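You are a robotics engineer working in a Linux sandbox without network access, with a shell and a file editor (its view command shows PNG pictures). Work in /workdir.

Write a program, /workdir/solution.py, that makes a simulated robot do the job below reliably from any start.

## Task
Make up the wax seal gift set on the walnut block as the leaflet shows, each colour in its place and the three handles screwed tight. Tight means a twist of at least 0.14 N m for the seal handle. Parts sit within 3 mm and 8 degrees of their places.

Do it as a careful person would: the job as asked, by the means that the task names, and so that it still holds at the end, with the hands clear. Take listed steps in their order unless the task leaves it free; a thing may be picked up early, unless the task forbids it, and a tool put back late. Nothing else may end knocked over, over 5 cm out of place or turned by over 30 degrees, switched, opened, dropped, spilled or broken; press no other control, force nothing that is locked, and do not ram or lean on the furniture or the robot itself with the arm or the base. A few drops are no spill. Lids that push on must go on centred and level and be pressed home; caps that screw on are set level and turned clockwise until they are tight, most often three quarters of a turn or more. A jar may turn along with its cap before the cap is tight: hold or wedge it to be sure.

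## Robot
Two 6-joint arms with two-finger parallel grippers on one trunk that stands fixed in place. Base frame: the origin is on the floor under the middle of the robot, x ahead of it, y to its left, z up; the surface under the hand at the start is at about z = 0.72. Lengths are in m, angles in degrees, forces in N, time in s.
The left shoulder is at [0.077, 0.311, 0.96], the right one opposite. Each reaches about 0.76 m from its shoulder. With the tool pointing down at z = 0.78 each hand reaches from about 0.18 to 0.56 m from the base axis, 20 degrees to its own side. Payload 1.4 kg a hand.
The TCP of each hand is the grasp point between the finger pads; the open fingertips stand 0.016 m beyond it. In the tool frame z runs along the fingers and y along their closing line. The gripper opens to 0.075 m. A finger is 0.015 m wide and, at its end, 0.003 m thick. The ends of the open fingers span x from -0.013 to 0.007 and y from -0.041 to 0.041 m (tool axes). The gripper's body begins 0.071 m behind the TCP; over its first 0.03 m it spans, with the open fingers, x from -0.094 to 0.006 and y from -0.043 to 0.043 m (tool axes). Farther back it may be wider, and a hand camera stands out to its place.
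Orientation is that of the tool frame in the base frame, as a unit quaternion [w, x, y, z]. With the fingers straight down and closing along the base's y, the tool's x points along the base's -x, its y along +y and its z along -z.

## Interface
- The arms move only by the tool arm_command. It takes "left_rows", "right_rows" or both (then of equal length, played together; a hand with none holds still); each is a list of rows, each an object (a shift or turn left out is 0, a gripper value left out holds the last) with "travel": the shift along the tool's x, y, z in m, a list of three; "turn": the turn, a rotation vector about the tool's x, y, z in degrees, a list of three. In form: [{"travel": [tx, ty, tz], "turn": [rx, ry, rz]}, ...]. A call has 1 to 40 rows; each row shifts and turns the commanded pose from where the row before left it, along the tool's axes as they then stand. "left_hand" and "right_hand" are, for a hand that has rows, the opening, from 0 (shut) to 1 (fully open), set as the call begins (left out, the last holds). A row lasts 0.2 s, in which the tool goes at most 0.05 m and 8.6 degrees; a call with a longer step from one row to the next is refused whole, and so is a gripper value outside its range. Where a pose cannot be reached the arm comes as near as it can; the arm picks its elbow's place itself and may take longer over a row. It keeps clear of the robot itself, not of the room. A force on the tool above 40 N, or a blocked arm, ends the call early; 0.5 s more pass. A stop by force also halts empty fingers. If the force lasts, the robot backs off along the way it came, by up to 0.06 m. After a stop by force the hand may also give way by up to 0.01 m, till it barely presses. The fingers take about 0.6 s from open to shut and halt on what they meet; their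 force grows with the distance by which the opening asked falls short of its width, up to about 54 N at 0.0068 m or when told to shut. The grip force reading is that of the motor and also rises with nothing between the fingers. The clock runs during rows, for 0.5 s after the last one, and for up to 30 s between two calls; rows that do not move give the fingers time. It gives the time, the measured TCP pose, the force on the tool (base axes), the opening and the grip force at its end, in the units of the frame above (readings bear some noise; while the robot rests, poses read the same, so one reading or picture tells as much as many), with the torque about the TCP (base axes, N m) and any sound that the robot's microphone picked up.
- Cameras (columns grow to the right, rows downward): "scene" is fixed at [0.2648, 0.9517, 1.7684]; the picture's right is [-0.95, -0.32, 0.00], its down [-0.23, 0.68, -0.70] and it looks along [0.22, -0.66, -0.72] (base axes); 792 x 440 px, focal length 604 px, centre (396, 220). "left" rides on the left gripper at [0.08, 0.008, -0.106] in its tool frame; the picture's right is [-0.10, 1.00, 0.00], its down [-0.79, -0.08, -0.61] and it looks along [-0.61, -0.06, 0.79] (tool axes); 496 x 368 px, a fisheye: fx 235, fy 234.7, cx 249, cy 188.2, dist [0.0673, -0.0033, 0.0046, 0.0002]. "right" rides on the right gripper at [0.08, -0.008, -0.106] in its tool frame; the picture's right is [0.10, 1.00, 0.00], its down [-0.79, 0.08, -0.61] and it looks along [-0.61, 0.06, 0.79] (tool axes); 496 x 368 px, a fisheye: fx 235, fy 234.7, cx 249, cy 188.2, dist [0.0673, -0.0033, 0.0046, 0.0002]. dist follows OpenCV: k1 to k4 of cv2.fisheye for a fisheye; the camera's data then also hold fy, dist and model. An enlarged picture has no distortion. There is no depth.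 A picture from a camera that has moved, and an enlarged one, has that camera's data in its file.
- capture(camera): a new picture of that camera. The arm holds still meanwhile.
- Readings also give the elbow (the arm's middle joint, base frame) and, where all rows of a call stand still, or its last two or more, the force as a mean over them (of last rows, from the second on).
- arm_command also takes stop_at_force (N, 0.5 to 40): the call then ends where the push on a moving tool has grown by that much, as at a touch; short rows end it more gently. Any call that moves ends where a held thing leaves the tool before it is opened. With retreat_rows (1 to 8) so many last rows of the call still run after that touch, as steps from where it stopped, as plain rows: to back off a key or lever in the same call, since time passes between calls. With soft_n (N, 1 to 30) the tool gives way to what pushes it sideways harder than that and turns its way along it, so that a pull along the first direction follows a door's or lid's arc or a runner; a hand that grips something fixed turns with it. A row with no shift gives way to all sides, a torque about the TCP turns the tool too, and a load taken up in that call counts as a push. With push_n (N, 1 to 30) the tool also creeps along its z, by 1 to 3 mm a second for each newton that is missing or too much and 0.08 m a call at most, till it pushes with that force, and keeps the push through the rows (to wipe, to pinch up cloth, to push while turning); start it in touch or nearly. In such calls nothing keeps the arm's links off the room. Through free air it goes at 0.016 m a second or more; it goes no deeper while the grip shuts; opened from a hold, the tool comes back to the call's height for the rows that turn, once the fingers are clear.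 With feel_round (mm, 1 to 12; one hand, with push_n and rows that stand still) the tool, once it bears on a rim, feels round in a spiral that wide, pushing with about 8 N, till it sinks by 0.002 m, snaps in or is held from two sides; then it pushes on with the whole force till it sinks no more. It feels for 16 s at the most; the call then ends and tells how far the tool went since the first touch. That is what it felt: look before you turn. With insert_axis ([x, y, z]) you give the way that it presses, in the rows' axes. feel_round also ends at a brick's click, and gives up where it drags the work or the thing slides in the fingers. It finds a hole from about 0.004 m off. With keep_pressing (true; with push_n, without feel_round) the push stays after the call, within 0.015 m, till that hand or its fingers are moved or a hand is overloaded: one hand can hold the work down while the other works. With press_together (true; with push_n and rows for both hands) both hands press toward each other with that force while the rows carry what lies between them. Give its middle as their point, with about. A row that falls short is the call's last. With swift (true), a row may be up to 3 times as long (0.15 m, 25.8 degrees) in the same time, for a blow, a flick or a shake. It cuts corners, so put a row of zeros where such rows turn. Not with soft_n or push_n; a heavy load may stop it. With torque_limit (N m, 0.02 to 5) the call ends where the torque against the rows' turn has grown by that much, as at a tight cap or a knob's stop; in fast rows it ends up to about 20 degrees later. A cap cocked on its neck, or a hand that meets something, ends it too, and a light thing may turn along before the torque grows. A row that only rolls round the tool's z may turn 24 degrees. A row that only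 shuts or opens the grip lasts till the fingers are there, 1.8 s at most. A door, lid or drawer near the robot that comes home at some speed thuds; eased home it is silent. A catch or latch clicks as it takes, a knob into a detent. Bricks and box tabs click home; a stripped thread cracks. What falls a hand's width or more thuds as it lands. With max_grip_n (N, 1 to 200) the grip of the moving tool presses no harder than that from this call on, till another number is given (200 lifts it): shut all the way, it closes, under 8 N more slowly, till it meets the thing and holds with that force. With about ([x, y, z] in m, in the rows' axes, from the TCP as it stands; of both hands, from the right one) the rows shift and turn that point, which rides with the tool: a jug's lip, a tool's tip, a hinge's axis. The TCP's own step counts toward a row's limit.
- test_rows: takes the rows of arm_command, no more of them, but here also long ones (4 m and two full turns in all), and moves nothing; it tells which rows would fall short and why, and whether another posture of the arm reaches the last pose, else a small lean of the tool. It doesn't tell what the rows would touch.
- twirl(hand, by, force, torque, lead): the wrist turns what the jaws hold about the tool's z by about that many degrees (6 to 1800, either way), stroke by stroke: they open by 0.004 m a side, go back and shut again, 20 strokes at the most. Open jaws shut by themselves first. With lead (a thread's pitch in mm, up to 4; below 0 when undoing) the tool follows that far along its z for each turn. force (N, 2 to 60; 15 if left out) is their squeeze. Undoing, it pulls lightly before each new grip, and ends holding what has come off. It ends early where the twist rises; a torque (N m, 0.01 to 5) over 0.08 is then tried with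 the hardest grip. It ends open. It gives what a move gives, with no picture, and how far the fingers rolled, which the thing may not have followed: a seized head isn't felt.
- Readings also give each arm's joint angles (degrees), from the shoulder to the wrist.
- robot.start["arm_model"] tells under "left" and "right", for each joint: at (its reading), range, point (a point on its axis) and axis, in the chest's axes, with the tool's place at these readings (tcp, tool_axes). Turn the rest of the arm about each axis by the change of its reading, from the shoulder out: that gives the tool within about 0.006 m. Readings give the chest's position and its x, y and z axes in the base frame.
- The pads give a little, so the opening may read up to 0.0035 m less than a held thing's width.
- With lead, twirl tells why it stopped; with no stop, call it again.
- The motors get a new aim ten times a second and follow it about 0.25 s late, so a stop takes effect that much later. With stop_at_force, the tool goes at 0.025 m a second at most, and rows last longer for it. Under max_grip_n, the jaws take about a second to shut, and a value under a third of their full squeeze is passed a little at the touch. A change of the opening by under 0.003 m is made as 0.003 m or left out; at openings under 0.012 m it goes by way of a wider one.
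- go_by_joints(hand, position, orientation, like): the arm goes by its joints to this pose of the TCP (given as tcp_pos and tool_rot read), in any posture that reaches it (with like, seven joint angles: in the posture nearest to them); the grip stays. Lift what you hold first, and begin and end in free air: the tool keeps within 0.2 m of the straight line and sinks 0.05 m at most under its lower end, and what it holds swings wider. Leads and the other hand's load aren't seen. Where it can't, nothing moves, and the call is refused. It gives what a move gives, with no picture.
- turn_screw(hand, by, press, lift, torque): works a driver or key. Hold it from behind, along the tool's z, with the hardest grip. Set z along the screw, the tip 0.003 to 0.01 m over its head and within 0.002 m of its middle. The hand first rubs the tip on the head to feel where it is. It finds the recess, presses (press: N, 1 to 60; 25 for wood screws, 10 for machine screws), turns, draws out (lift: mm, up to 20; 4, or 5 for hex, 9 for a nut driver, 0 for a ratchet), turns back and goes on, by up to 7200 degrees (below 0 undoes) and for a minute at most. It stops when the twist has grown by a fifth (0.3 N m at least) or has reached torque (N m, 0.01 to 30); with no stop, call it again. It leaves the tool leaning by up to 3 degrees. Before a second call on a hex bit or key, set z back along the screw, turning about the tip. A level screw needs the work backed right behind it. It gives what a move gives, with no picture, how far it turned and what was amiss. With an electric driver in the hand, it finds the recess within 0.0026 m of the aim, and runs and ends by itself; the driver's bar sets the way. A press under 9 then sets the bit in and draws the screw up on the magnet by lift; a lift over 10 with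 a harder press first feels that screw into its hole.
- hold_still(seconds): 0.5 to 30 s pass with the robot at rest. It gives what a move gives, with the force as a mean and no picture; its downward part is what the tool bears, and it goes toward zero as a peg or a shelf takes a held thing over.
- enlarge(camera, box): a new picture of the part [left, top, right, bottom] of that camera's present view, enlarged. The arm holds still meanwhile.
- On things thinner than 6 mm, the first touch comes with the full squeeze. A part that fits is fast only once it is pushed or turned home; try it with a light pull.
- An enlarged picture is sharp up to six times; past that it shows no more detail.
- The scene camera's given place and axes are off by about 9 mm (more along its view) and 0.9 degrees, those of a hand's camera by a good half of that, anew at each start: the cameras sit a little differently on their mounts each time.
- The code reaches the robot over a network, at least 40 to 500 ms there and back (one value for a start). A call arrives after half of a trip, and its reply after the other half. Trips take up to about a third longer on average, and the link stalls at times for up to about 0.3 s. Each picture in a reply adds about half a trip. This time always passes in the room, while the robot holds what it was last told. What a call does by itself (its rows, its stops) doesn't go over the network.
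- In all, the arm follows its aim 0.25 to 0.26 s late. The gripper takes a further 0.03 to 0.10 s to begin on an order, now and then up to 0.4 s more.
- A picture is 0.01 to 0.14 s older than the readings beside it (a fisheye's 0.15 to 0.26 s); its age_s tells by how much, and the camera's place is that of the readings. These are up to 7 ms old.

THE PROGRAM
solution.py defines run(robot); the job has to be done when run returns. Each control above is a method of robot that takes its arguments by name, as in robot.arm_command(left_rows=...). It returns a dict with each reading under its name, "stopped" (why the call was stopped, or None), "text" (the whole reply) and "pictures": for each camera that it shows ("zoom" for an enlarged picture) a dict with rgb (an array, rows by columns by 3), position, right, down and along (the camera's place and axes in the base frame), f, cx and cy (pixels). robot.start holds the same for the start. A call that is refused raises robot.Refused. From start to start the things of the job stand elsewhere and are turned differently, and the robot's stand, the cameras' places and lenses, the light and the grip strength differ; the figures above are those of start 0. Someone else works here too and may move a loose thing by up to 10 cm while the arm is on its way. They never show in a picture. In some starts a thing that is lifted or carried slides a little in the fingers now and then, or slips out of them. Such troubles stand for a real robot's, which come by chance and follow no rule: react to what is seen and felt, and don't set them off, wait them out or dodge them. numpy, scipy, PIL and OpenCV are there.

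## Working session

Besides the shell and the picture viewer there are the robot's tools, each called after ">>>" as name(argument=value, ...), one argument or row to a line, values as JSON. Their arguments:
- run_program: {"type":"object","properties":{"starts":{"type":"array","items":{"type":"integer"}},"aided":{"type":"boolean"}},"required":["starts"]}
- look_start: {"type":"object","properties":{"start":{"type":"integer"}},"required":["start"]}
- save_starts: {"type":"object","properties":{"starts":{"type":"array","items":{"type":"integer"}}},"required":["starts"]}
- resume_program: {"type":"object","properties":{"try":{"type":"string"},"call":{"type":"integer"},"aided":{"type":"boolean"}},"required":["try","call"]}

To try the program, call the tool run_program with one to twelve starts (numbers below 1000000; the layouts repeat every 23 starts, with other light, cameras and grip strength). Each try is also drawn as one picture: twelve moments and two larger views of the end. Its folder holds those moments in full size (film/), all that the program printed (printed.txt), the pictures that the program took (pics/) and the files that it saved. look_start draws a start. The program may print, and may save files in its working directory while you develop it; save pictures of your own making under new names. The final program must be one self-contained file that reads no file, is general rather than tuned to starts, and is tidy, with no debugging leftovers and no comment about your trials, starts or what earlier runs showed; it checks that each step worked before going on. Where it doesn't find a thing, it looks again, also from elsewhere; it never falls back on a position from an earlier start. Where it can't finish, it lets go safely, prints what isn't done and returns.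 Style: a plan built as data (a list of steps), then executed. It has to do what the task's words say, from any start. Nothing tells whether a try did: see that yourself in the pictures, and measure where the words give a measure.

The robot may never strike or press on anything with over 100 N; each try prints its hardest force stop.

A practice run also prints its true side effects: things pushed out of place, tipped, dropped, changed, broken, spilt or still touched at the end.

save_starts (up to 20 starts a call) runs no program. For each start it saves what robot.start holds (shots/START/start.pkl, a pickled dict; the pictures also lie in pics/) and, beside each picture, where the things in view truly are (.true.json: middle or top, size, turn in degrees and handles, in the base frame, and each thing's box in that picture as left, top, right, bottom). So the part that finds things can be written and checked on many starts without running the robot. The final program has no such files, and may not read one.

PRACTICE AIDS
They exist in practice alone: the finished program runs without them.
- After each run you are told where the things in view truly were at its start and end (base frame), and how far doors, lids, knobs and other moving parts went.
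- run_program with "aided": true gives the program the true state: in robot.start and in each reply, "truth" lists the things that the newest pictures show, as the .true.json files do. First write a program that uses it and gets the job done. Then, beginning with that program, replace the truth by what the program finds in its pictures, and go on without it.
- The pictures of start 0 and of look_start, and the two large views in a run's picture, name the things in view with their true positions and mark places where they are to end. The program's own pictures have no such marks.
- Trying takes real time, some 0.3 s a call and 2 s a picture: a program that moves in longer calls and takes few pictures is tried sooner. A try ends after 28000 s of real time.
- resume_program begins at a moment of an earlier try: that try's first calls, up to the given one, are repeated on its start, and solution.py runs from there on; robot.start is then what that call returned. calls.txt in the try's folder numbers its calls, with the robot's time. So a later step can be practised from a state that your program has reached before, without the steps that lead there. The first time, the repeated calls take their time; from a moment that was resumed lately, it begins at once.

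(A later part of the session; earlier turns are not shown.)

```bash
cd /workdir/dev; ls -la; wc -l geo.py vis.py things.py hand.py see.py plan.py; cat geo.py vis.py
```

```text
total 372
drwxr-xr-x 3 agent agent  4096 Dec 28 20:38 .
drwxr-xr-x 7 agent agent  4096 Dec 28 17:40 ..
-rw-r--r-- 1 agent agent   384 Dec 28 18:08 am.py
-rw-r--r-- 1 agent agent  1830 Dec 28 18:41 c14.py
-rw-r--r-- 1 agent agent  1683 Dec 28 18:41 c15.py
-rw-r--r-- 1 agent agent   748 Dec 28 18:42 c17.py
-rw-r--r-- 1 agent agent  1126 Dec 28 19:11 c19.py
-rw-r--r-- 1 agent agent  1190 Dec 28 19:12 c20.py
-rw-r--r-- 1 agent agent   871 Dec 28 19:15 c21.py
-rw-r--r-- 1 agent agent   685 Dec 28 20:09 c22.py
-rw-r--r-- 1 agent agent   692 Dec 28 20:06 c23.py
-rw-r--r-- 1 agent agent  1045 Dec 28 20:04 c24.py
-rw-r--r-- 1 agent agent  1670 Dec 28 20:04 c25.py
-rw-r--r-- 1 agent agent   580 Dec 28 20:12 c26.py
-rw-r--r-- 1 agent agent   351 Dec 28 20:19 c27.py
-rw-r--r-- 1 agent agent  2445 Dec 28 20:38 c28.py
-rw-r--r-- 1 agent agent   812 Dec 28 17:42 dbg.py
-rw-r--r-- 1 agent agent  1102 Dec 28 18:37 e10.py
-rw-r--r-- 1 agent agent  2738 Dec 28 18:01 e5.py
-rw-r--r-- 1 agent agent  1921 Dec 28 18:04 e7.py
-rw-r--r-- 1 agent agent  1186 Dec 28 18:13 e8.py
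-rw-r--r-- 1 agent agent  3038 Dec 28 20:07 err018.pkl
-rw-r--r-- 1 agent agent  6626 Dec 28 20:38 geo.py
-rw-r--r-- 1 agent agent  8735 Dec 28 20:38 hand.py
-rw-r--r-- 1 agent agent   332 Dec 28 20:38 lib.py
-rwxr-xr-x 1 agent agent    55 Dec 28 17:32 mk.sh
-rw-r--r-- 1 agent agent   461 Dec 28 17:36 ml.py
-rw-r--r-- 1 agent agent  1038 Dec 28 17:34 mont.py
drwxr-xr-x 2 agent agent  4096 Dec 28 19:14 old
-rw-r--r-- 1 agent agent  8969 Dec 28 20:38 plan.py
-rw-r--r-- 1 agent agent 91019 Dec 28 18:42 poses018.pkl
-rw-r--r-- 1 agent agent 95092 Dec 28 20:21 poses018b.pkl
-rw-r--r-- 1 agent agent  1568 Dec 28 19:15 rec.py
-rw-r--r-- 1 agent agent 10042 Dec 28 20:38 see.py
-rw-r--r-- 1 agent agent   296 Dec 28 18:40 sv.py
-rw-r--r-- 1 agent agent  8865 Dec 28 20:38 things.py
-rw-r--r-- 1 agent agent  6960 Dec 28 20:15 vis.py
-rw-r--r-- 1 agent agent  3010 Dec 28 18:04 xl.py
  186 geo.py
  137 vis.py
  176 things.py
  180 hand.py
  179 see.py
  165 plan.py
 1023 total
from collections import namedtuple
from functools import cache, cached_property
from itertools import product

import cv2
import numpy as np
from scipy.spatial import ConvexHull
from scipy.spatial.transform import Rotation

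# ---------------------------------------------------------------- geometry

MM = 0.001
X, Y, Z = np.eye(3)


def unit(v):
    v = np.asarray(v, float)
    return v / np.maximum(np.linalg.norm(v, axis=-1, keepdims=True), 1e-12)


def length(v):
    return np.linalg.norm(v, axis=-1)


def shift(p):
    T = np.eye(4)
    T[:3, 3] = p
    return T


def frame(R, p=(0, 0, 0)):
    T = shift(p)
    T[:3, :3] = R
    return T


def turn(vector, about=(0, 0, 0)):
    """Rotation by a vector in degrees about a point."""
    R = cv2.Rodrigues(np.radians(np.asarray(vector, float)))[0]
    return frame(R, about - R @ about)


def turn_of(T):
    return Rotation.from_matrix(T[:3, :3]).as_rotvec(degrees=True)


def inv(T):
    return np.linalg.inv(T)


def apply(T, points):
    return np.asarray(points) @ T[:3, :3].T + T[:3, 3]


def angle(a, b):
    return np.degrees(np.arccos(np.clip(unit(a) @ unit(b), -1, 1)))


def swing(a, b):
    """Rotation vector of the shortest turn from direction a to direction b."""
    return unit(np.cross(a, b) + 1e-9 * X) * angle(a, b)


def offset(A, B):
    """What takes pose A to pose B: a rotation vector and a shift, in the axes that both are given in."""
    return turn_of(B @ inv(A)), B[:3, 3] - A[:3, 3]


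def nudged(T, rotation, travel):
    """Poses turned about their own origins and shifted."""
    moved = turn(rotation) @ T
    moved[..., :3, 3] = T[..., :3, 3] + travel
    return moved


def polygon(sides, inner, phase=0.0):
    a = np.radians(phase + (np.arange(sides) + 0.5) * 360 / sides)
    return inner / np.cos(np.pi / sides) * np.stack([np.cos(a), np.sin(a)], 1)


def rectangle(x, y):
    return np.array([[x, y], [-x, y], [-x, -y], [x, -y]]) / 2


def ring(outline, z):
    return np.c_[outline, np.full(len(outline), z)]


def spread(A, B, gap):
    """Points about a gap apart on the segments A-B, and the segment of each."""
    count = np.maximum(1, np.round(length(B - A) / gap)).astype(int)
    index = np.repeat(np.arange(len(A)), count)
    part = (np.arange(count.sum()) - np.repeat(np.cumsum(count) - count, count) + 0.5) / count[index]
    return A[index] + (B - A)[index] * part[:, None], index


class Solid:
    """A convex body."""

    def __init__(self, corners):
        hull = ConvexHull(corners)
        self.corners = hull.points[hull.vertices]
        self.planes = hull.equations[np.unique(hull.equations.round(5) + 0.0, axis=0, return_index=True)[1]]
        face = np.repeat(np.arange(len(hull.simplices)), 3)
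        k = np.tile(np.arange(3), len(hull.simplices))
        other = hull.neighbors[face, k]
        bend = (hull.equations[face, :3] * hull.equations[other, :3]).sum(1)
        keep = (face < other) & (bend < 0.9999)
        self.ends = [hull.points[hull.simplices[face, (k + i) % 3]][keep] for i in (1, 2)]
        self.sides = hull.equations[face[keep]], hull.equations[other[keep]]
        self.sharp = bend[keep] < 0.6
        self.middle = self.corners.mean(0)
        self.radius = length(self.corners - self.middle).max()

    def distance(self, points):
        return (points @ self.planes[:, :3].T + self.planes[:, 3]).max(-1)

    def entry(self, eye, points):
        """How far from the eye to each point the line of sight enters the body (inf where it misses)."""
        start = self.planes @ np.r_[eye, 1]
        slope = (points - eye) @ self.planes[:, :3].T + 1e-12
        t = -start / slope
        enter, leave = np.where(slope < 0, t, 0).max(1), np.where(slope > 0, t, np.inf).min(1)
        return np.where(enter < leave, enter, np.inf)

    def edges(self, eye, gap):
        """Points on the edges that face the eye, their directions, and which of them lie on the outline."""
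        first, second = (side @ np.r_[eye, 1] > 0 for side in self.sides)
        keep = (first != second) | (first & self.sharp)
        A, B = (end[keep] for end in self.ends)
        points, i = spread(A, B, gap * np.clip(length(B - A) / (30 * MM), 1, 3))
        along = unit(B - A)[i]
        along *= np.sign((np.cross(points - eye, along) * (self.middle - points)).sum(1))[:, None]
        return points, along, (first != second)[keep][i]


def prism(outline, low, high):
    return Solid(np.r_[ring(outline, low), ring(outline, high)] * MM)


def lathe(*profile, sides=28):
    return Solid(np.concatenate([ring(polygon(sides, r), z) for z, r in profile]) * MM)


def box(low, high):
    return Solid(np.array(np.meshgrid(*zip(low, high))).reshape(3, -1).T * MM)


class Shape:
    """A rigid thing made of convex bodies."""

    def __init__(self, *solids):
        self.solids = solids
        self.corners = np.concatenate([s.corners for s in solids])
        self.middle = np.r_[self.corners[:, :2].mean(0), (self.corners[:, 2].min() + self.corners[:, 2].max()) / 2]
        self.radius = length(self.corners - self.middle).max()

    @cached_property
    def surface(self):
        """Points a few millimetres apart all over the thing."""
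        points = [self.corners]
        for solid in self.solids:
            steps = [np.linspace(a, b, int((b - a) / (3.5 * MM)) + 2) for a, b in zip(solid.corners.min(0), solid.corners.max(0))]
            grid = np.array(list(product(*steps)))
            depth = grid @ solid.planes[:, :3].T + solid.planes[:, 3]
            onto = grid - solid.planes[depth.argmax(1), :3] * depth.max(1, keepdims=True)
            points.append(onto[(abs(depth.max(1)) < 2 * MM) & (solid.distance(onto) < 0.2 * MM)])
        return np.concatenate(points)

    def distance(self, points):
        return np.min([s.distance(points) for s in self.solids], 0)

    def entry(self, eye, points):
        return np.min([s.entry(eye, points) for s in self.solids], 0)

    def edges(self, eye, gap):
        """Visible edge points; along an outline the thing lies to the right in the picture."""
        found = []
        for solid in self.solids:
            points, along, outline = solid.edges(eye, gap)
            beside = points - 0.2 * MM * unit(np.cross(points - eye, along))
            entry = np.min([np.full(len(points), np.inf)]
                           + [s.entry(eye, beside) for s in self.solids if s is not solid], 0)
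            keep = (entry > 1.005) & (np.isinf(entry) | (entry > 1.02) | ~outline)
            found.append((points[keep], along[keep], (outline & np.isinf(entry))[keep]))
        return [np.concatenate(x) for x in zip(*found)]


# ---------------------------------------------------------------- pictures

# Where each colour lies in the plane of red over green and green over blue.
PALETTE = {
    "plain": [(0, 0.05), (0.3, 0.4), (0.55, 0.55), (0.62, 0.65), (0.65, 0.3), (1.0, 0.35), (-0.1, 0.15)],
    "red": [(2.1, 0.05), (1.65, 0.05), (1.7, 0.35)],
    "green": [(-1.1, 0.5), (-0.85, 0.45), (-0.58, 0.3), (-0.45, 0.62), (-0.1, 0.65)],
    "blue": [(-0.6, -0.72), (-0.35, -0.45), (-0.05, -0.48)],
    "purple": [(0.9, -0.85), (0.65, -0.6), (0.95, -0.58)],
    "teal": [(-1.25, 0), (-0.8, 0)],
    "pink": [(1.05, -0.17), (0.8, -0.1)],
    "gold": [(0.5, 1.55), (0.5, 1.1), (0.2, 0.95), (0.8, 1.3), (1.05, 1.9)],
}


def nearness(colour):
    """A table over the colour plane: 1 where this colour is the nearest by far, 0 where another is."""
    grid = np.dstack(np.meshgrid(*[np.arange(-2.5, 2.5, 0.05)] * 2))
    away = {name: length(grid[:, :, None] - np.array(spots)).min(2) for name, spots in PALETTE.items()}
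    own = away.pop(colour)
    return np.clip(0.5 + 2 * (np.min(list(away.values()), 0) - own), 0, 1).astype(np.float32)


NEARNESS = {colour: nearness(colour) for colour in PALETTE}


def sample(image, pixels):
    grid = pixels.astype(np.float32).reshape(len(pixels), -1, 2)
    values = cv2.remap(image, grid, None, cv2.INTER_LINEAR, borderMode=cv2.BORDER_REPLICATE)
    return values.reshape(pixels.shape[:-1] + image.shape[2:])


class View:
    """An enlarged picture. tone holds log brightness, red over green and green over blue."""

    def __init__(self, picture, pose):
        self.rgb, self.pose = picture["rgb"], pose
        self.f, self.centre = picture["f"], np.array([picture["cx"], picture["cy"]]) - 0.5
        r, g, b = np.moveaxis(np.log(cv2.GaussianBlur(self.rgb.astype(np.float32), (0, 0), 0.8) + 15), 2, 0)
        self.tone = np.dstack([0.3 * r + 0.5 * g + 0.2 * b, 2 * (r - g), 1.5 * (g - b)])

    @property
    def eye(self):
        return self.pose[:3, 3]

    def likeness(self, colour):
        bright = self.tone[..., 0]
        if colour == "pale":
            return np.clip(2 * (bright - np.percentile(bright, 25) - 0.15), 0, 1)
        if colour == "white":
            tint = length(self.tone[..., 1:] - np.float32([0.1, 0.15]))
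            return np.clip(5 * (bright - np.median(bright) - 0.15), 0, 1) * np.clip(2.7 - 9 * tint, 0, 1)
        like = sample(NEARNESS[colour], (self.tone[..., 1:] + 2.5) / 0.05)
        glare = (self.rgb[..., 1] > 225) * (self.tone[..., 1] < 0.15) * np.clip(0.5 + 2 * self.tone[..., 2], 0, 1)
        return np.maximum(like, glare) if colour == "gold" else like

    def pixels(self, points):
        local = (points - self.eye) @ self.pose[:3, :3]
        return local[..., :2] / np.maximum(local[..., 2:], 1e-3) * self.f + self.centre

    def rays(self, pixels):
        flat = (np.asarray(pixels, float) - self.centre) / self.f
        return unit(np.concatenate([flat, np.ones_like(flat[..., :1])], -1) @ self.pose[:3, :3].T)

    def on_level(self, pixels, z):
        rays = self.rays(pixels)
        return self.eye + rays * (z - self.eye[2]) / np.minimum(rays[..., 2:], -1e-3)

    def shows(self, pixels, border=3):
        return ((pixels > border) & (pixels < np.array(self.rgb.shape[1::-1]) - 1 - border)).all(-1)

    def hidden(self, points, things):
        hidden = np.zeros(len(points), bool)
        for shape, T in things:
            back = inv(T)
            hidden |= shape.entry(apply(back, self.eye), apply(back, points)) < 0.99
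        return hidden


def edge_marks(view, shape, T, likeness, blockers, span):
    """Looks across every visible edge of a shape for steps in the picture."""
    gap = max(0.6 * MM, 5 * length(T[:3, 3] - view.eye) / view.f)
    points, along, outline = shape.edges(apply(inv(T), view.eye), gap)
    points, along = apply(T, points), along @ T[:3, :3].T
    pixels = view.pixels(points)
    keep = view.shows(pixels)
    keep[keep] = ~view.hidden(points[keep], blockers)
    if keep.sum() < 12:
        return None
    points, along, outline, pixels = points[keep], along[keep], outline[keep], pixels[keep]
    tangent = unit(view.pixels(points + 1e-4 * along) - pixels)
    normal = tangent[:, ::-1] * [-1, 1]
    steps = np.arange(-np.ceil(span) - 4, np.ceil(span) + 5)
    line = pixels[:, None] + steps[:, None] * normal[:, None]
    tone = np.mean([sample(view.tone, line + k * tangent[:, None]) for k in (-2, 0, 2)], 0)
    change = length(tone[:, 2:] - tone[:, :-2])
    before, peak, after = change[:, 2:-4], change[:, 3:-3], change[:, 4:-2]
    place = steps[4:-4] + 0.5 * np.clip((before - after) / np.minimum(before - 2 * peak + after, -1e-6), -1, 1)
    weight = (peak >= before) * (peak > after) * peak ** 2 / (peak ** 2 + 0.07 ** 2) * (peak > 0.025)
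    if likeness is not None:
        like = sample(likeness, line)
        inside, outside = like[:, 7:-1], like[:, 1:-7]
        weight = weight * np.where(outline[:, None], np.clip(0.2 + 0.3 * inside + inside - outside, 0.03, 1), 0.7)
    return points, normal, place, weight


def fit(view, shape, T, turns, shifts, blockers, likeness=None, span=12.0, expected=None, pivot=None):
    """Moves a shape till its edges lie on the picture's, and tells what share of them do.

    turns (degrees, about the pivot) and shifts (mm) tell how far it is likely to be from the expected pose:
    one number, one for each axis, or three directions as columns."""
    pivot = shift(shape.middle if pivot is None else pivot)
    expected = (T if expected is None else expected) @ pivot
    turns, shifts = (np.array(v) if np.ndim(v) == 2 else np.eye(3) * v for v in (turns, shifts))
    widths = [span * 0.6 ** i for i in range(12) if span * 0.6 ** i > 1.2] + [1.0, 0.8]
    for width in widths:
        marks = edge_marks(view, shape, T, likeness, blockers, 2.5 * width)
        if marks is None:
            return T, 0.0
        points, normal, place, weight = marks
        local = (points - view.eye) @ view.pose[:3, :3]
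        pull = np.c_[normal, -(normal * local[:, :2]).sum(1) / local[:, 2]] * view.f / local[:, 2:]
        pull = pull @ view.pose[:3, :3].T
        J = np.c_[np.cross(points - (T @ pivot)[:3, 3], pull) @ np.radians(turns), pull @ shifts * MM]
        rotation, travel = offset(T @ pivot, expected)
        home = np.r_[inv(turns) @ rotation, inv(shifts) @ travel / MM]
        step = np.zeros(6)
        for _ in range(4):
            near = weight * np.exp(-0.5 * ((place - (J @ step)[:, None]) / width) ** 2)
            total = near.sum(1) + 1e-9
            trust = total / (total + 0.15) / (2.0 * width) ** 2
            target = (near * place).sum(1) / total
            step = np.linalg.solve(J.T @ (J * trust[:, None]) + np.eye(6), J.T @ (trust * target) + home)
        T = nudged(T @ pivot, turns @ step[:3], shifts @ step[3:] * MM) @ inv(pivot)
    return T, float((weight * np.exp(-0.5 * ((place - (J @ step)[:, None]) / 1.2) ** 2)).max(1).mean())
```

```bash
cd /workdir/dev; cat things.py hand.py
```

```text
# ---------------------------------------------------------------- the kit
# Sizes are in mm. Places are given in the block's frame: from the middle of its top, x from the lettering to
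# the far edge, z up.

TABLE, POCKET_DEPTH = -28 * MM, 6.8 * MM
POCKETS = {
    "slot 1": ((0, 105), lambda e: rectangle(91.7 + 2 * e, 14.2 + 2 * e)),
    "slot 2": ((0, 75), lambda e: rectangle(91.7 + 2 * e, 14.2 + 2 * e)),
    "slot 3": ((0, 45), lambda e: rectangle(91.7 + 2 * e, 14.2 + 2 * e)),
    "slot 4": ((0, 15), lambda e: rectangle(91.7 + 2 * e, 14.2 + 2 * e)),
    "round pocket": ((-36, -98), lambda e: polygon(16, 19.8 + e)),
    "triangular pocket": ((-32, -40), lambda e: polygon(3, 10.5 + e, 180)),
    "hexagonal pocket": ((36, -100), lambda e: polygon(6, 14 + e)),
    "square pocket": ((36, -40), lambda e: polygon(4, 12.5 + e)),
}
BOARD, PEG_STRIP = box((-120, -370, -28), (120, 370, -19)), box((20, -355, -19), (70, -175, -13))
FRAME, BLOCK = box((-88, -143, -19), (88, 143, -10)), box((-75, -130, -10), (75, 130, 0))
PEGS = [prism(polygon(8, 3) + (45, y), -13, -4) for y in (-200, -265, -330)]


class Fixture(Shape):
    """The block in its frame on the board. Of the pockets, the rims show and a part of the pale floors."""

    def __init__(self):
        super().__init__(BOARD, PEG_STRIP, FRAME, BLOCK, *PEGS)
        self.rings = [[ring(outline(e) + middle, z) * MM for e, z in ((0, -6.6), (0, -1), (0.75, 0))]
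                      for middle, outline in POCKETS.values()]

    def edges(self, eye, gap):
        def sides(loop):
            return unit(np.roll(loop, -1, 0) - loop)

        def depth_inside(points, loop):
            seen = eye + (points - eye) * (loop[0, 2] - eye[2]) / (points[:, 2:] - eye[2])
            return ((seen[:, None] - loop) * np.cross(Z, sides(loop))).sum(-1).min(1)

        points, along, _ = super().edges(eye, gap)
        found = [(points, along, np.zeros(len(points), bool))]
        for loops in self.rings:
            for loop in loops:
                points, i = spread(loop, np.roll(loop, -1, 0), gap)
                inside = [depth_inside(points, other) for other in loops if other is not loop]
                pale = np.min(inside, 0) > 0
                keep = pale | ((loop is loops[2]) & (inside[0] < -3 * MM))
                found.append((points[keep], -sides(loop)[i][keep], pale[keep]))
        return [np.concatenate(x) for x in zip(*found)]


class Relief:
    """The heights of what is on the table, on a grid of millimetres."""
    HALF = np.array([420, 640])

    def __init__(self, things=(), heights=None):
        self.heights = np.full(2 * self.HALF, TABLE, np.float32) if heights is None else heights.copy()
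        for shape, T in things:
            for solid in shape.solids:
                corners = self.cells(apply(T, solid.corners))
                i, j = np.mgrid[tuple(slice(c.min(), c.max() + 1) for c in corners)]
                planes = solid.planes @ inv(T)
                side = (np.dstack([i, j]) - self.HALF) * MM @ planes[:, :2].T + planes[:, 3]
                level = -side / np.where(abs(planes[:, 2]) < 1e-6, 1e-6, planes[:, 2])
                top, bottom = level[..., planes[:, 2] > -1e-6].min(-1), level[..., planes[:, 2] <= -1e-6].max(-1)
                self.heights[i, j] = np.maximum(self.heights[i, j], np.where(top > bottom, top, TABLE))

    def cells(self, points):
        return tuple(np.clip(np.rint(points[..., k] / MM).astype(int) + n, 0, 2 * n - 1) for k, n in enumerate(self.HALF))

    def widened(self, mm):
        return Relief(heights=(cv2.dilate if mm > 0 else cv2.erode)(self.heights, np.ones((2 * abs(mm) + 1,) * 2)))

    def gap(self, points):
        return points[..., 2] - self.heights[self.cells(points)]

    def landings(self, points, direction, ahead):
        """The distances ahead at which points that go in a direction touch down."""
        down = self.gap(points + ahead[:, None, None] * direction).min(1) <= 0
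        return ahead[1:][down[1:] & ~down[:-1]]


FIXTURE, RAISED, HERE = Fixture(), Shape(BOARD, FRAME, BLOCK), np.eye(4)
FLOORS = Shape(*[prism(outline(-1) + middle, -4, -3) for middle, outline in POCKETS.values()])
GROUND = Relief([(FIXTURE, HERE)])
FOOTING = GROUND.widened(-2)


def tilted(tilt, bearings):
    return [(turn(Z * bearing) @ turn(Y * tilt))[:3, 2] for bearing in bearings]


def spins(count, axis=Z, about=(0, 0, 0)):
    return np.array([turn(axis * 360 * i / count, about) for i in range(count)])


# Where a part may be pinched. The place is a frame on the part with the pads closing along y and the tool coming
# down z, leaning by one of the angles. The fingertips go this deep below it; None puts the pads' middle on it.
# A part that yields rolls into line with pads that meet it askew.
Pinch = namedtuple("Pinch", "place width gap angles depth yields cost")


class Form:
    """A kind of part. rests and leanings are its directions that point up when it lies level or against something,
    turns are those that leave it as it was, and from its tips it falls back by itself when it is let go."""
    tips, stable = [], 1

    def lean(self, T):
        return min(angle(T[2, :3], up) for up in self.rests)

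    def usual(self, T):
        return np.interp(T[2, :3] @ self.rests[0], [-0.9, -0.1, 1], [0.55, 0.88, 1])

    def apart(self, A, B):
        """The angle between two poses."""
        traces = (A[:3, :3].T @ B[:3, :3] * self.turns[:, :3, :3]).sum((1, 2))
        return np.degrees(np.arccos(np.clip((traces.max() - 1) / 2, -1, 1)))


class Stick(Form):
    shape = skin = Shape(prism(rectangle(90, 13), 0, 15))
    rests, leanings, yaw_step, guesses = [Z, Y], [unit(Z + Y), unit(Z - Y)], 6, 4
    turns = (spins(2)[:, None] @ spins(2, X, shape.middle)).reshape(-1, 4, 4)
    tips, stable, squeeze = [30 * X, -30 * X], 2, 20
    pinches = [Pinch(shift([x * MM, 0, 7.5 * MM]) @ turn(X * roll) @ shift(Z * height / 2 * MM), width, 7,
                     range(-45, 61, 15), depth, True, abs(x) / 50 + (7 - depth) / 2)
               for x in (-24, 0, 24) for roll, width, height, depth in
               ((0, 13, 15, 7), (0, 13, 15, 4.5), (90, 15, 13, 6), (90, 15, 13, 3.5))]


class TeaLight(Form):
    shape, skin = Shape(lathe((0, 18.9), (16, 18.9))), Shape(lathe((15.5, 18.9), (16, 18.9)))
    rests, leanings, yaw_step, guesses = [Z], tilted(22, [0]), 45, 5
    turns, squeeze = spins(36), 10
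    pinches = [Pinch(shift(16 * MM * Z), 38, 8, range(-30, 51, 10), 8, False, 0)]


class Die(Form):
    yaw_step, guesses, squeeze, stable, tips = 12, 10, 40, 2, [30 * X, -30 * X, 30 * Y, -30 * Y]

    def __init__(self, sides, inner, phase=0):
        stud = lathe((16, 3.95), (23.5, 3.95), (25, 2.95), sides=20)
        self.shape = self.skin = Shape(prism(polygon(sides, inner, phase), 0, 16), stud)
        bearings = np.linspace(0, 360 / sides, 12 // sides, endpoint=False)
        self.rests = [Z] + tilted(90, [phase + 180])
        self.leanings = tilted(21, bearings) + tilted(42, bearings) + tilted(150, bearings[::2])
        self.turns = spins(sides)
        by_stud = [Pinch(shift(25 * MM * Z) @ turn(Z * spin), 7.9, 4.5, range(-60, 101, 10), 8, False, 0)
                   for spin in range(0, 360 // sides, 15)]
        edge = turn(Z * (phase + 180)) @ shift(np.array([inner * (2 if sides == 3 else 1), 0, 8]) * MM) @ turn(Y * 90)
        by_faces = [Pinch(edge @ turn(Z * spin), 16, 6, range(-45, 46, 15), 13 if sides == 3 else 6.5, True, 1)
                    for spin in (90, -90)]
        by_sides = [Pinch(shift(8 * MM * Z) @ turn(X * flip) @ shift(8 * MM * Z) @ turn(Z * (phase + spin)),
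                          inner * (3 if sides == 3 else 2), 6, range(-45, 61, 15), 10, False, 2)
                    for flip in (0, 180) for spin in (90, -90)]
        self.pinches = by_stud + by_faces + by_sides


class Handle(Form):
    shape = Shape(lathe((0, 7.9), (12, 7.9)), lathe((12, 7.9), (16.5, 9.4), (26, 6.9)),
                  lathe((26, 6.9), (50, 13.45), (66, 13.45), (70, 11.3), (75, 5.9)))
    skin = Shape(*shape.solids[1:])
    rests, leanings, yaw_step, guesses = tilted(83, [0]) + [Z], tilted(105, [0]), 10, 5
    turns, squeeze = spins(36), 30
    pinches = [Pinch(shift(58 * MM * Z), 27, 11, [*range(-150, -29, 15), *range(15, 151, 9)], None, False, 0)]


Part = namedtuple("Part", "name colour form")
STICK, HANDLE = Stick(), Handle()
PARTS = {part.name: part for part in [
    Part("red stick", "red", STICK), Part("green stick", "green", STICK),
    Part("blue stick", "blue", STICK), Part("purple stick", "purple", STICK),
    Part("tea light", "white", TeaLight()),
    Part("pink handle", "pink", HANDLE), Part("teal handle", "teal", HANDLE), Part("yellow handle", "gold", HANDLE),
    Part("triangular die", "gold", Die(3, 10, 180)), Part("square die", "gold", Die(4, 12)),
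    Part("hexagonal die", "gold", Die(6, 13.5)),
]}


# ---------------------------------------------------------------- the robot

SIDE = {"left": 1.0, "right": -1.0}
JOINT_RANGE = np.array([[-140, 140], [-88, 118], [16, 175], [-88, 88], [-88, 88], [-118, 118]], float)
UPPER_ARM, FOREARM, ELBOW_KINK = 0.264, 0.2523, 13.77
WRIST = np.array([-0.044, 0, -0.1663])
FULL_OPENING = 0.075


def finger_solids(side):
    """A finger whose pad lies at y = 0, from sections (z, x from, x to, y from, y to)."""
    sections = [(16, -4.3, 5, 0, 2), (14, -6.8, 6.5, 0, 2.7), (-12, -29, 6.5, 0, 7.5), (-53, -80, 6.5, 3.8, 25)]
    corners = [[(x, side * y, z) for x in (a, b) for y in (c, d)] for z, a, b, c, d in sections]
    return [Solid(np.concatenate(part) * MM) for part in (corners[:3], corners[2:])]


FINGERS = {side: Shape(*finger_solids(side)) for side in (-1, 1)}
PALM = Shape(box((-90, -43, -101), (8, 43, -62)))
BODY = Shape(*PALM.solids, box((55, -28, -135), (106, 28, -92)), prism(polygon(8, 30) - (44, 0), -240, -101))


def tool_pose(p, heading=0.0, lean=0.0):
    """Fingers down, turned to a heading and leaning out along it, with the camera behind."""
    return shift(p) @ turn(Z * heading) @ turn(Y * (180 - lean))


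def hub(name):
    return np.array([0.06, 0.3 * SIDE[name], 0.96])


def joint_angles(name, T):
    x, z = T[..., :3, 0], T[..., :3, 2]
    wrist = T[..., :3, 3] + T[..., :3, :3] @ WRIST - hub(name)
    outward = unit(wrist * [1, 1, 0])
    pitch = np.arctan2((z * outward).sum(-1), z[..., 2]) % (2 * np.pi)
    out = (wrist * outward).sum(-1) - 0.02 - 0.074 * np.sin(pitch)
    up = wrist[..., 2] - 0.074 * np.cos(pitch)
    upper, fore = UPPER_ARM, FOREARM
    cosine = (out ** 2 + up ** 2 - upper ** 2 - fore ** 2) / (2 * upper * fore)
    bend = np.arccos(np.clip(cosine, -1, 1))
    shoulder = np.arctan2(out, up) - np.arctan2(fore * np.sin(bend), upper + fore * np.cos(bend))
    elbow = bend + np.radians(ELBOW_KINK)
    level = np.cos(pitch)[..., None] * outward - np.sin(pitch)[..., None] * Z
    return np.degrees(np.stack([
        np.arctan2(wrist[..., 1], wrist[..., 0]), shoulder, elbow - np.maximum(cosine - 1, 0), pitch - shoulder - elbow,
        np.arcsin(np.clip((z * np.cross(Z, outward)).sum(-1), -1, 1)),
        np.arctan2((np.cross(level, x) * z).sum(-1), (level * x).sum(-1))], -1))


def pose_at(name, angles):
    base, shoulder, elbow, wrist, side, roll = angles
    arm = shift(hub(name)) @ turn(Z * base) @ shift(0.02 * X) @ turn(Y * shoulder)
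    arm = arm @ shift(UPPER_ARM * Z) @ turn(Y * (elbow - ELBOW_KINK)) @ shift(FOREARM * Z) @ turn(Y * (wrist + ELBOW_KINK))
    return arm @ shift(0.074 * Z) @ turn(-X * side) @ turn(Z * roll) @ shift(-WRIST)


def between(A, B, step=0.04, degrees=7.5):
    rotation, travel = offset(A, B)
    n = int(max(1, np.ceil(length(travel) / step), np.ceil(length(rotation) / degrees)))
    return [nudged(A, rotation * i / n, travel * i / n) for i in range(1, n + 1)]


class Hand:
    """One arm with its camera. Poses are true ones: the readings, corrected by what the camera last saw."""

    def __init__(self, robot, name):
        self.robot, self.name, self.reply = robot, name, robot.start
        self.lens = robot.start["pictures"][name]
        self.base, self.error = np.eye(4), (np.zeros(3), np.zeros(3))
        axes = np.array([self.lens[k] for k in ("right", "down", "along")]).T
        self.mount = inv(self.reading) @ frame(Rotation.from_matrix(axes).as_matrix(), self.lens["position"])

    def read(self, what):
        return self.reply[f"{self.name}_{what}"]

    @property
    def reading(self):
        return self.base @ frame(Rotation.from_quat(np.roll(self.read("tool_rot"), -1)).as_matrix(), self.read("tcp_pos"))

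    @property
    def pose(self):
        return nudged(self.reading, *self.error)

    @property
    def width(self):
        return self.read("width")

    def as_read(self, T):
        return nudged(T, -self.error[0], -self.error[1])

    def angles(self, T):
        return joint_angles(self.name, inv(self.base) @ self.as_read(T))

    def room(self, T):
        """Degrees left to the nearest joint's end; below zero the pose is out of reach."""
        angles = self.angles(T)
        return np.minimum(angles - JOINT_RANGE[:, 0], JOINT_RANGE[:, 1] - angles).min(-1)

    def blockers(self):
        return [(FINGERS[s], self.pose @ shift(s * Y * self.width / 2)) for s in (-1, 1)] + [(PALM, self.pose)]

    def follow(self, poses, opening=None, rest=1, start=None, **options):
        """Leads the tool through poses, from where it is or was last sent, and tells what stopped it."""
        chain = self.as_read(np.array([self.pose if start is None else start, *poses]))
        steps = inv(chain[:-1]) @ chain[1:]
        rows = [{"travel": S[:3, 3].tolist(), "turn": turn_of(S).tolist()} for S in steps] + [{}] * rest
        if opening is not None:
            options[f"{self.name}_hand"] = float(np.clip(opening / FULL_OPENING, 0, 1))
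        for i in range(0, len(rows), 40):
            self.reply = self.robot.arm_command(**{f"{self.name}_rows": rows[i:i + 40]}, **options)
            if self.reply["stopped"]:
                break
        return self.reply["stopped"]

    def move(self, T, step=0.02, **options):
        return self.follow(between(self.pose, T, step), **options)

    def reach(self, T, tolerance=0.8 * MM, tries=3, **options):
        """Moves, and makes up for what the soft joints leave undone."""
        for _ in range(tries):
            stopped = self.move(T, **options)
            rotation, travel = offset(self.pose, T)
            if stopped or (length(travel) < tolerance and length(rotation) < tolerance / MM):
                break
        return stopped

    def shut(self, force):
        self.follow([], opening=0, rest=3, max_grip_n=force)

    def arc(self, A, B):
        """Poses from A to B with the joints turning evenly."""
        first, last = self.angles(np.array([A, B]))
        count = 1
        while True:
            poses = [nudged(self.base @ pose_at(self.name, q), *self.error) for q in np.linspace(first, last, count + 1)]
            excess = max(max(length(r) / 8, length(p) / 0.045) for r, p in map(offset, poses, poses[1:]))
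            if excess <= 1:
                return poses[1:]
            count = int(np.ceil(count * excess))

    def vantages(self, point, distance, aside=0):
        """Poses that show a point above the fingertips, the nearest and steepest first."""
        x, y, _ = point - apply(self.base, hub(self.name))
        found = []
        for factor, above, lean in product((1, 1.2, 1.45, 1.75), (21, 31), range(-10, 50, 5)):
            T = tool_pose([0, 0, 0], np.degrees(np.arctan2(y, x)) + aside, lean)
            sight = T @ self.mount @ turn(X * above) @ shift(Z * distance * factor)
            T = shift(point - sight[:3, 3]) @ T
            if self.room(T) > 20:
                found.append((factor / abs(sight[2, 2]) ** 1.5 + 0.03 * above, T))
        return [T for _, T in sorted(found, key=lambda f: f[0])]

    def look(self, points):
        """An enlarged picture of the part of the view that holds these points."""
        local = apply(inv(self.pose @ self.mount), points)
        off_axis = np.minimum(np.arctan2(length(local[:, :2]), local[:, 2]), 1.0)
        bent = off_axis * np.polyval(np.r_[self.lens["dist"][::-1], 1], off_axis ** 2)
        pixels = unit(local[:, :2]) * bent[:, None] * self.lens["f"] + [self.lens["cx"], self.lens["cy"]]
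        size = np.array(self.lens["rgb"].shape[1::-1])
        half = np.clip(np.ptp(pixels, axis=0).max() / 2, 40, 120)
        middle = np.clip((pixels.min(0) + pixels.max(0)) / 2, half, size - half)
        return self.enlarge(np.r_[middle - half, middle + half])

    def enlarge(self, window):
        picture = self.robot.enlarge(camera=self.name, box=[int(v) for v in window])["pictures"]["zoom"]
        return View(picture, self.pose @ self.mount)

    def calibrate(self):
        """Finds how the camera sits on its mount from where the open fingertips show."""
        view, tool = self.enlarge([149, 130, 349, 330]), self.pose
        dark = np.clip((np.percentile(view.tone[..., 0], 85) - 0.35 - view.tone[..., 0]) / 0.4, 0, 1)
        fingers = Shape(*[Solid(s.corners + side * Y * self.width / 2) for side in FINGERS for s in FINGERS[side].solids])
        roots = [(Shape(box((-90, -80, -101), (8, 80, -35))), tool)]
        T, score = max((fit(view, fingers, tool @ shift(np.array([x, y, 0]) * MM), 0.2, 6, roots, dark, 14, tool, np.zeros(3))
                        for x, y in product(range(-10, 11, 5), repeat=2)), key=lambda f: f[1])
        if score > 0.35:
            self.mount = inv(T @ shift(0.9 * MM * Z)) @ view.pose
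        return score > 0.35
```

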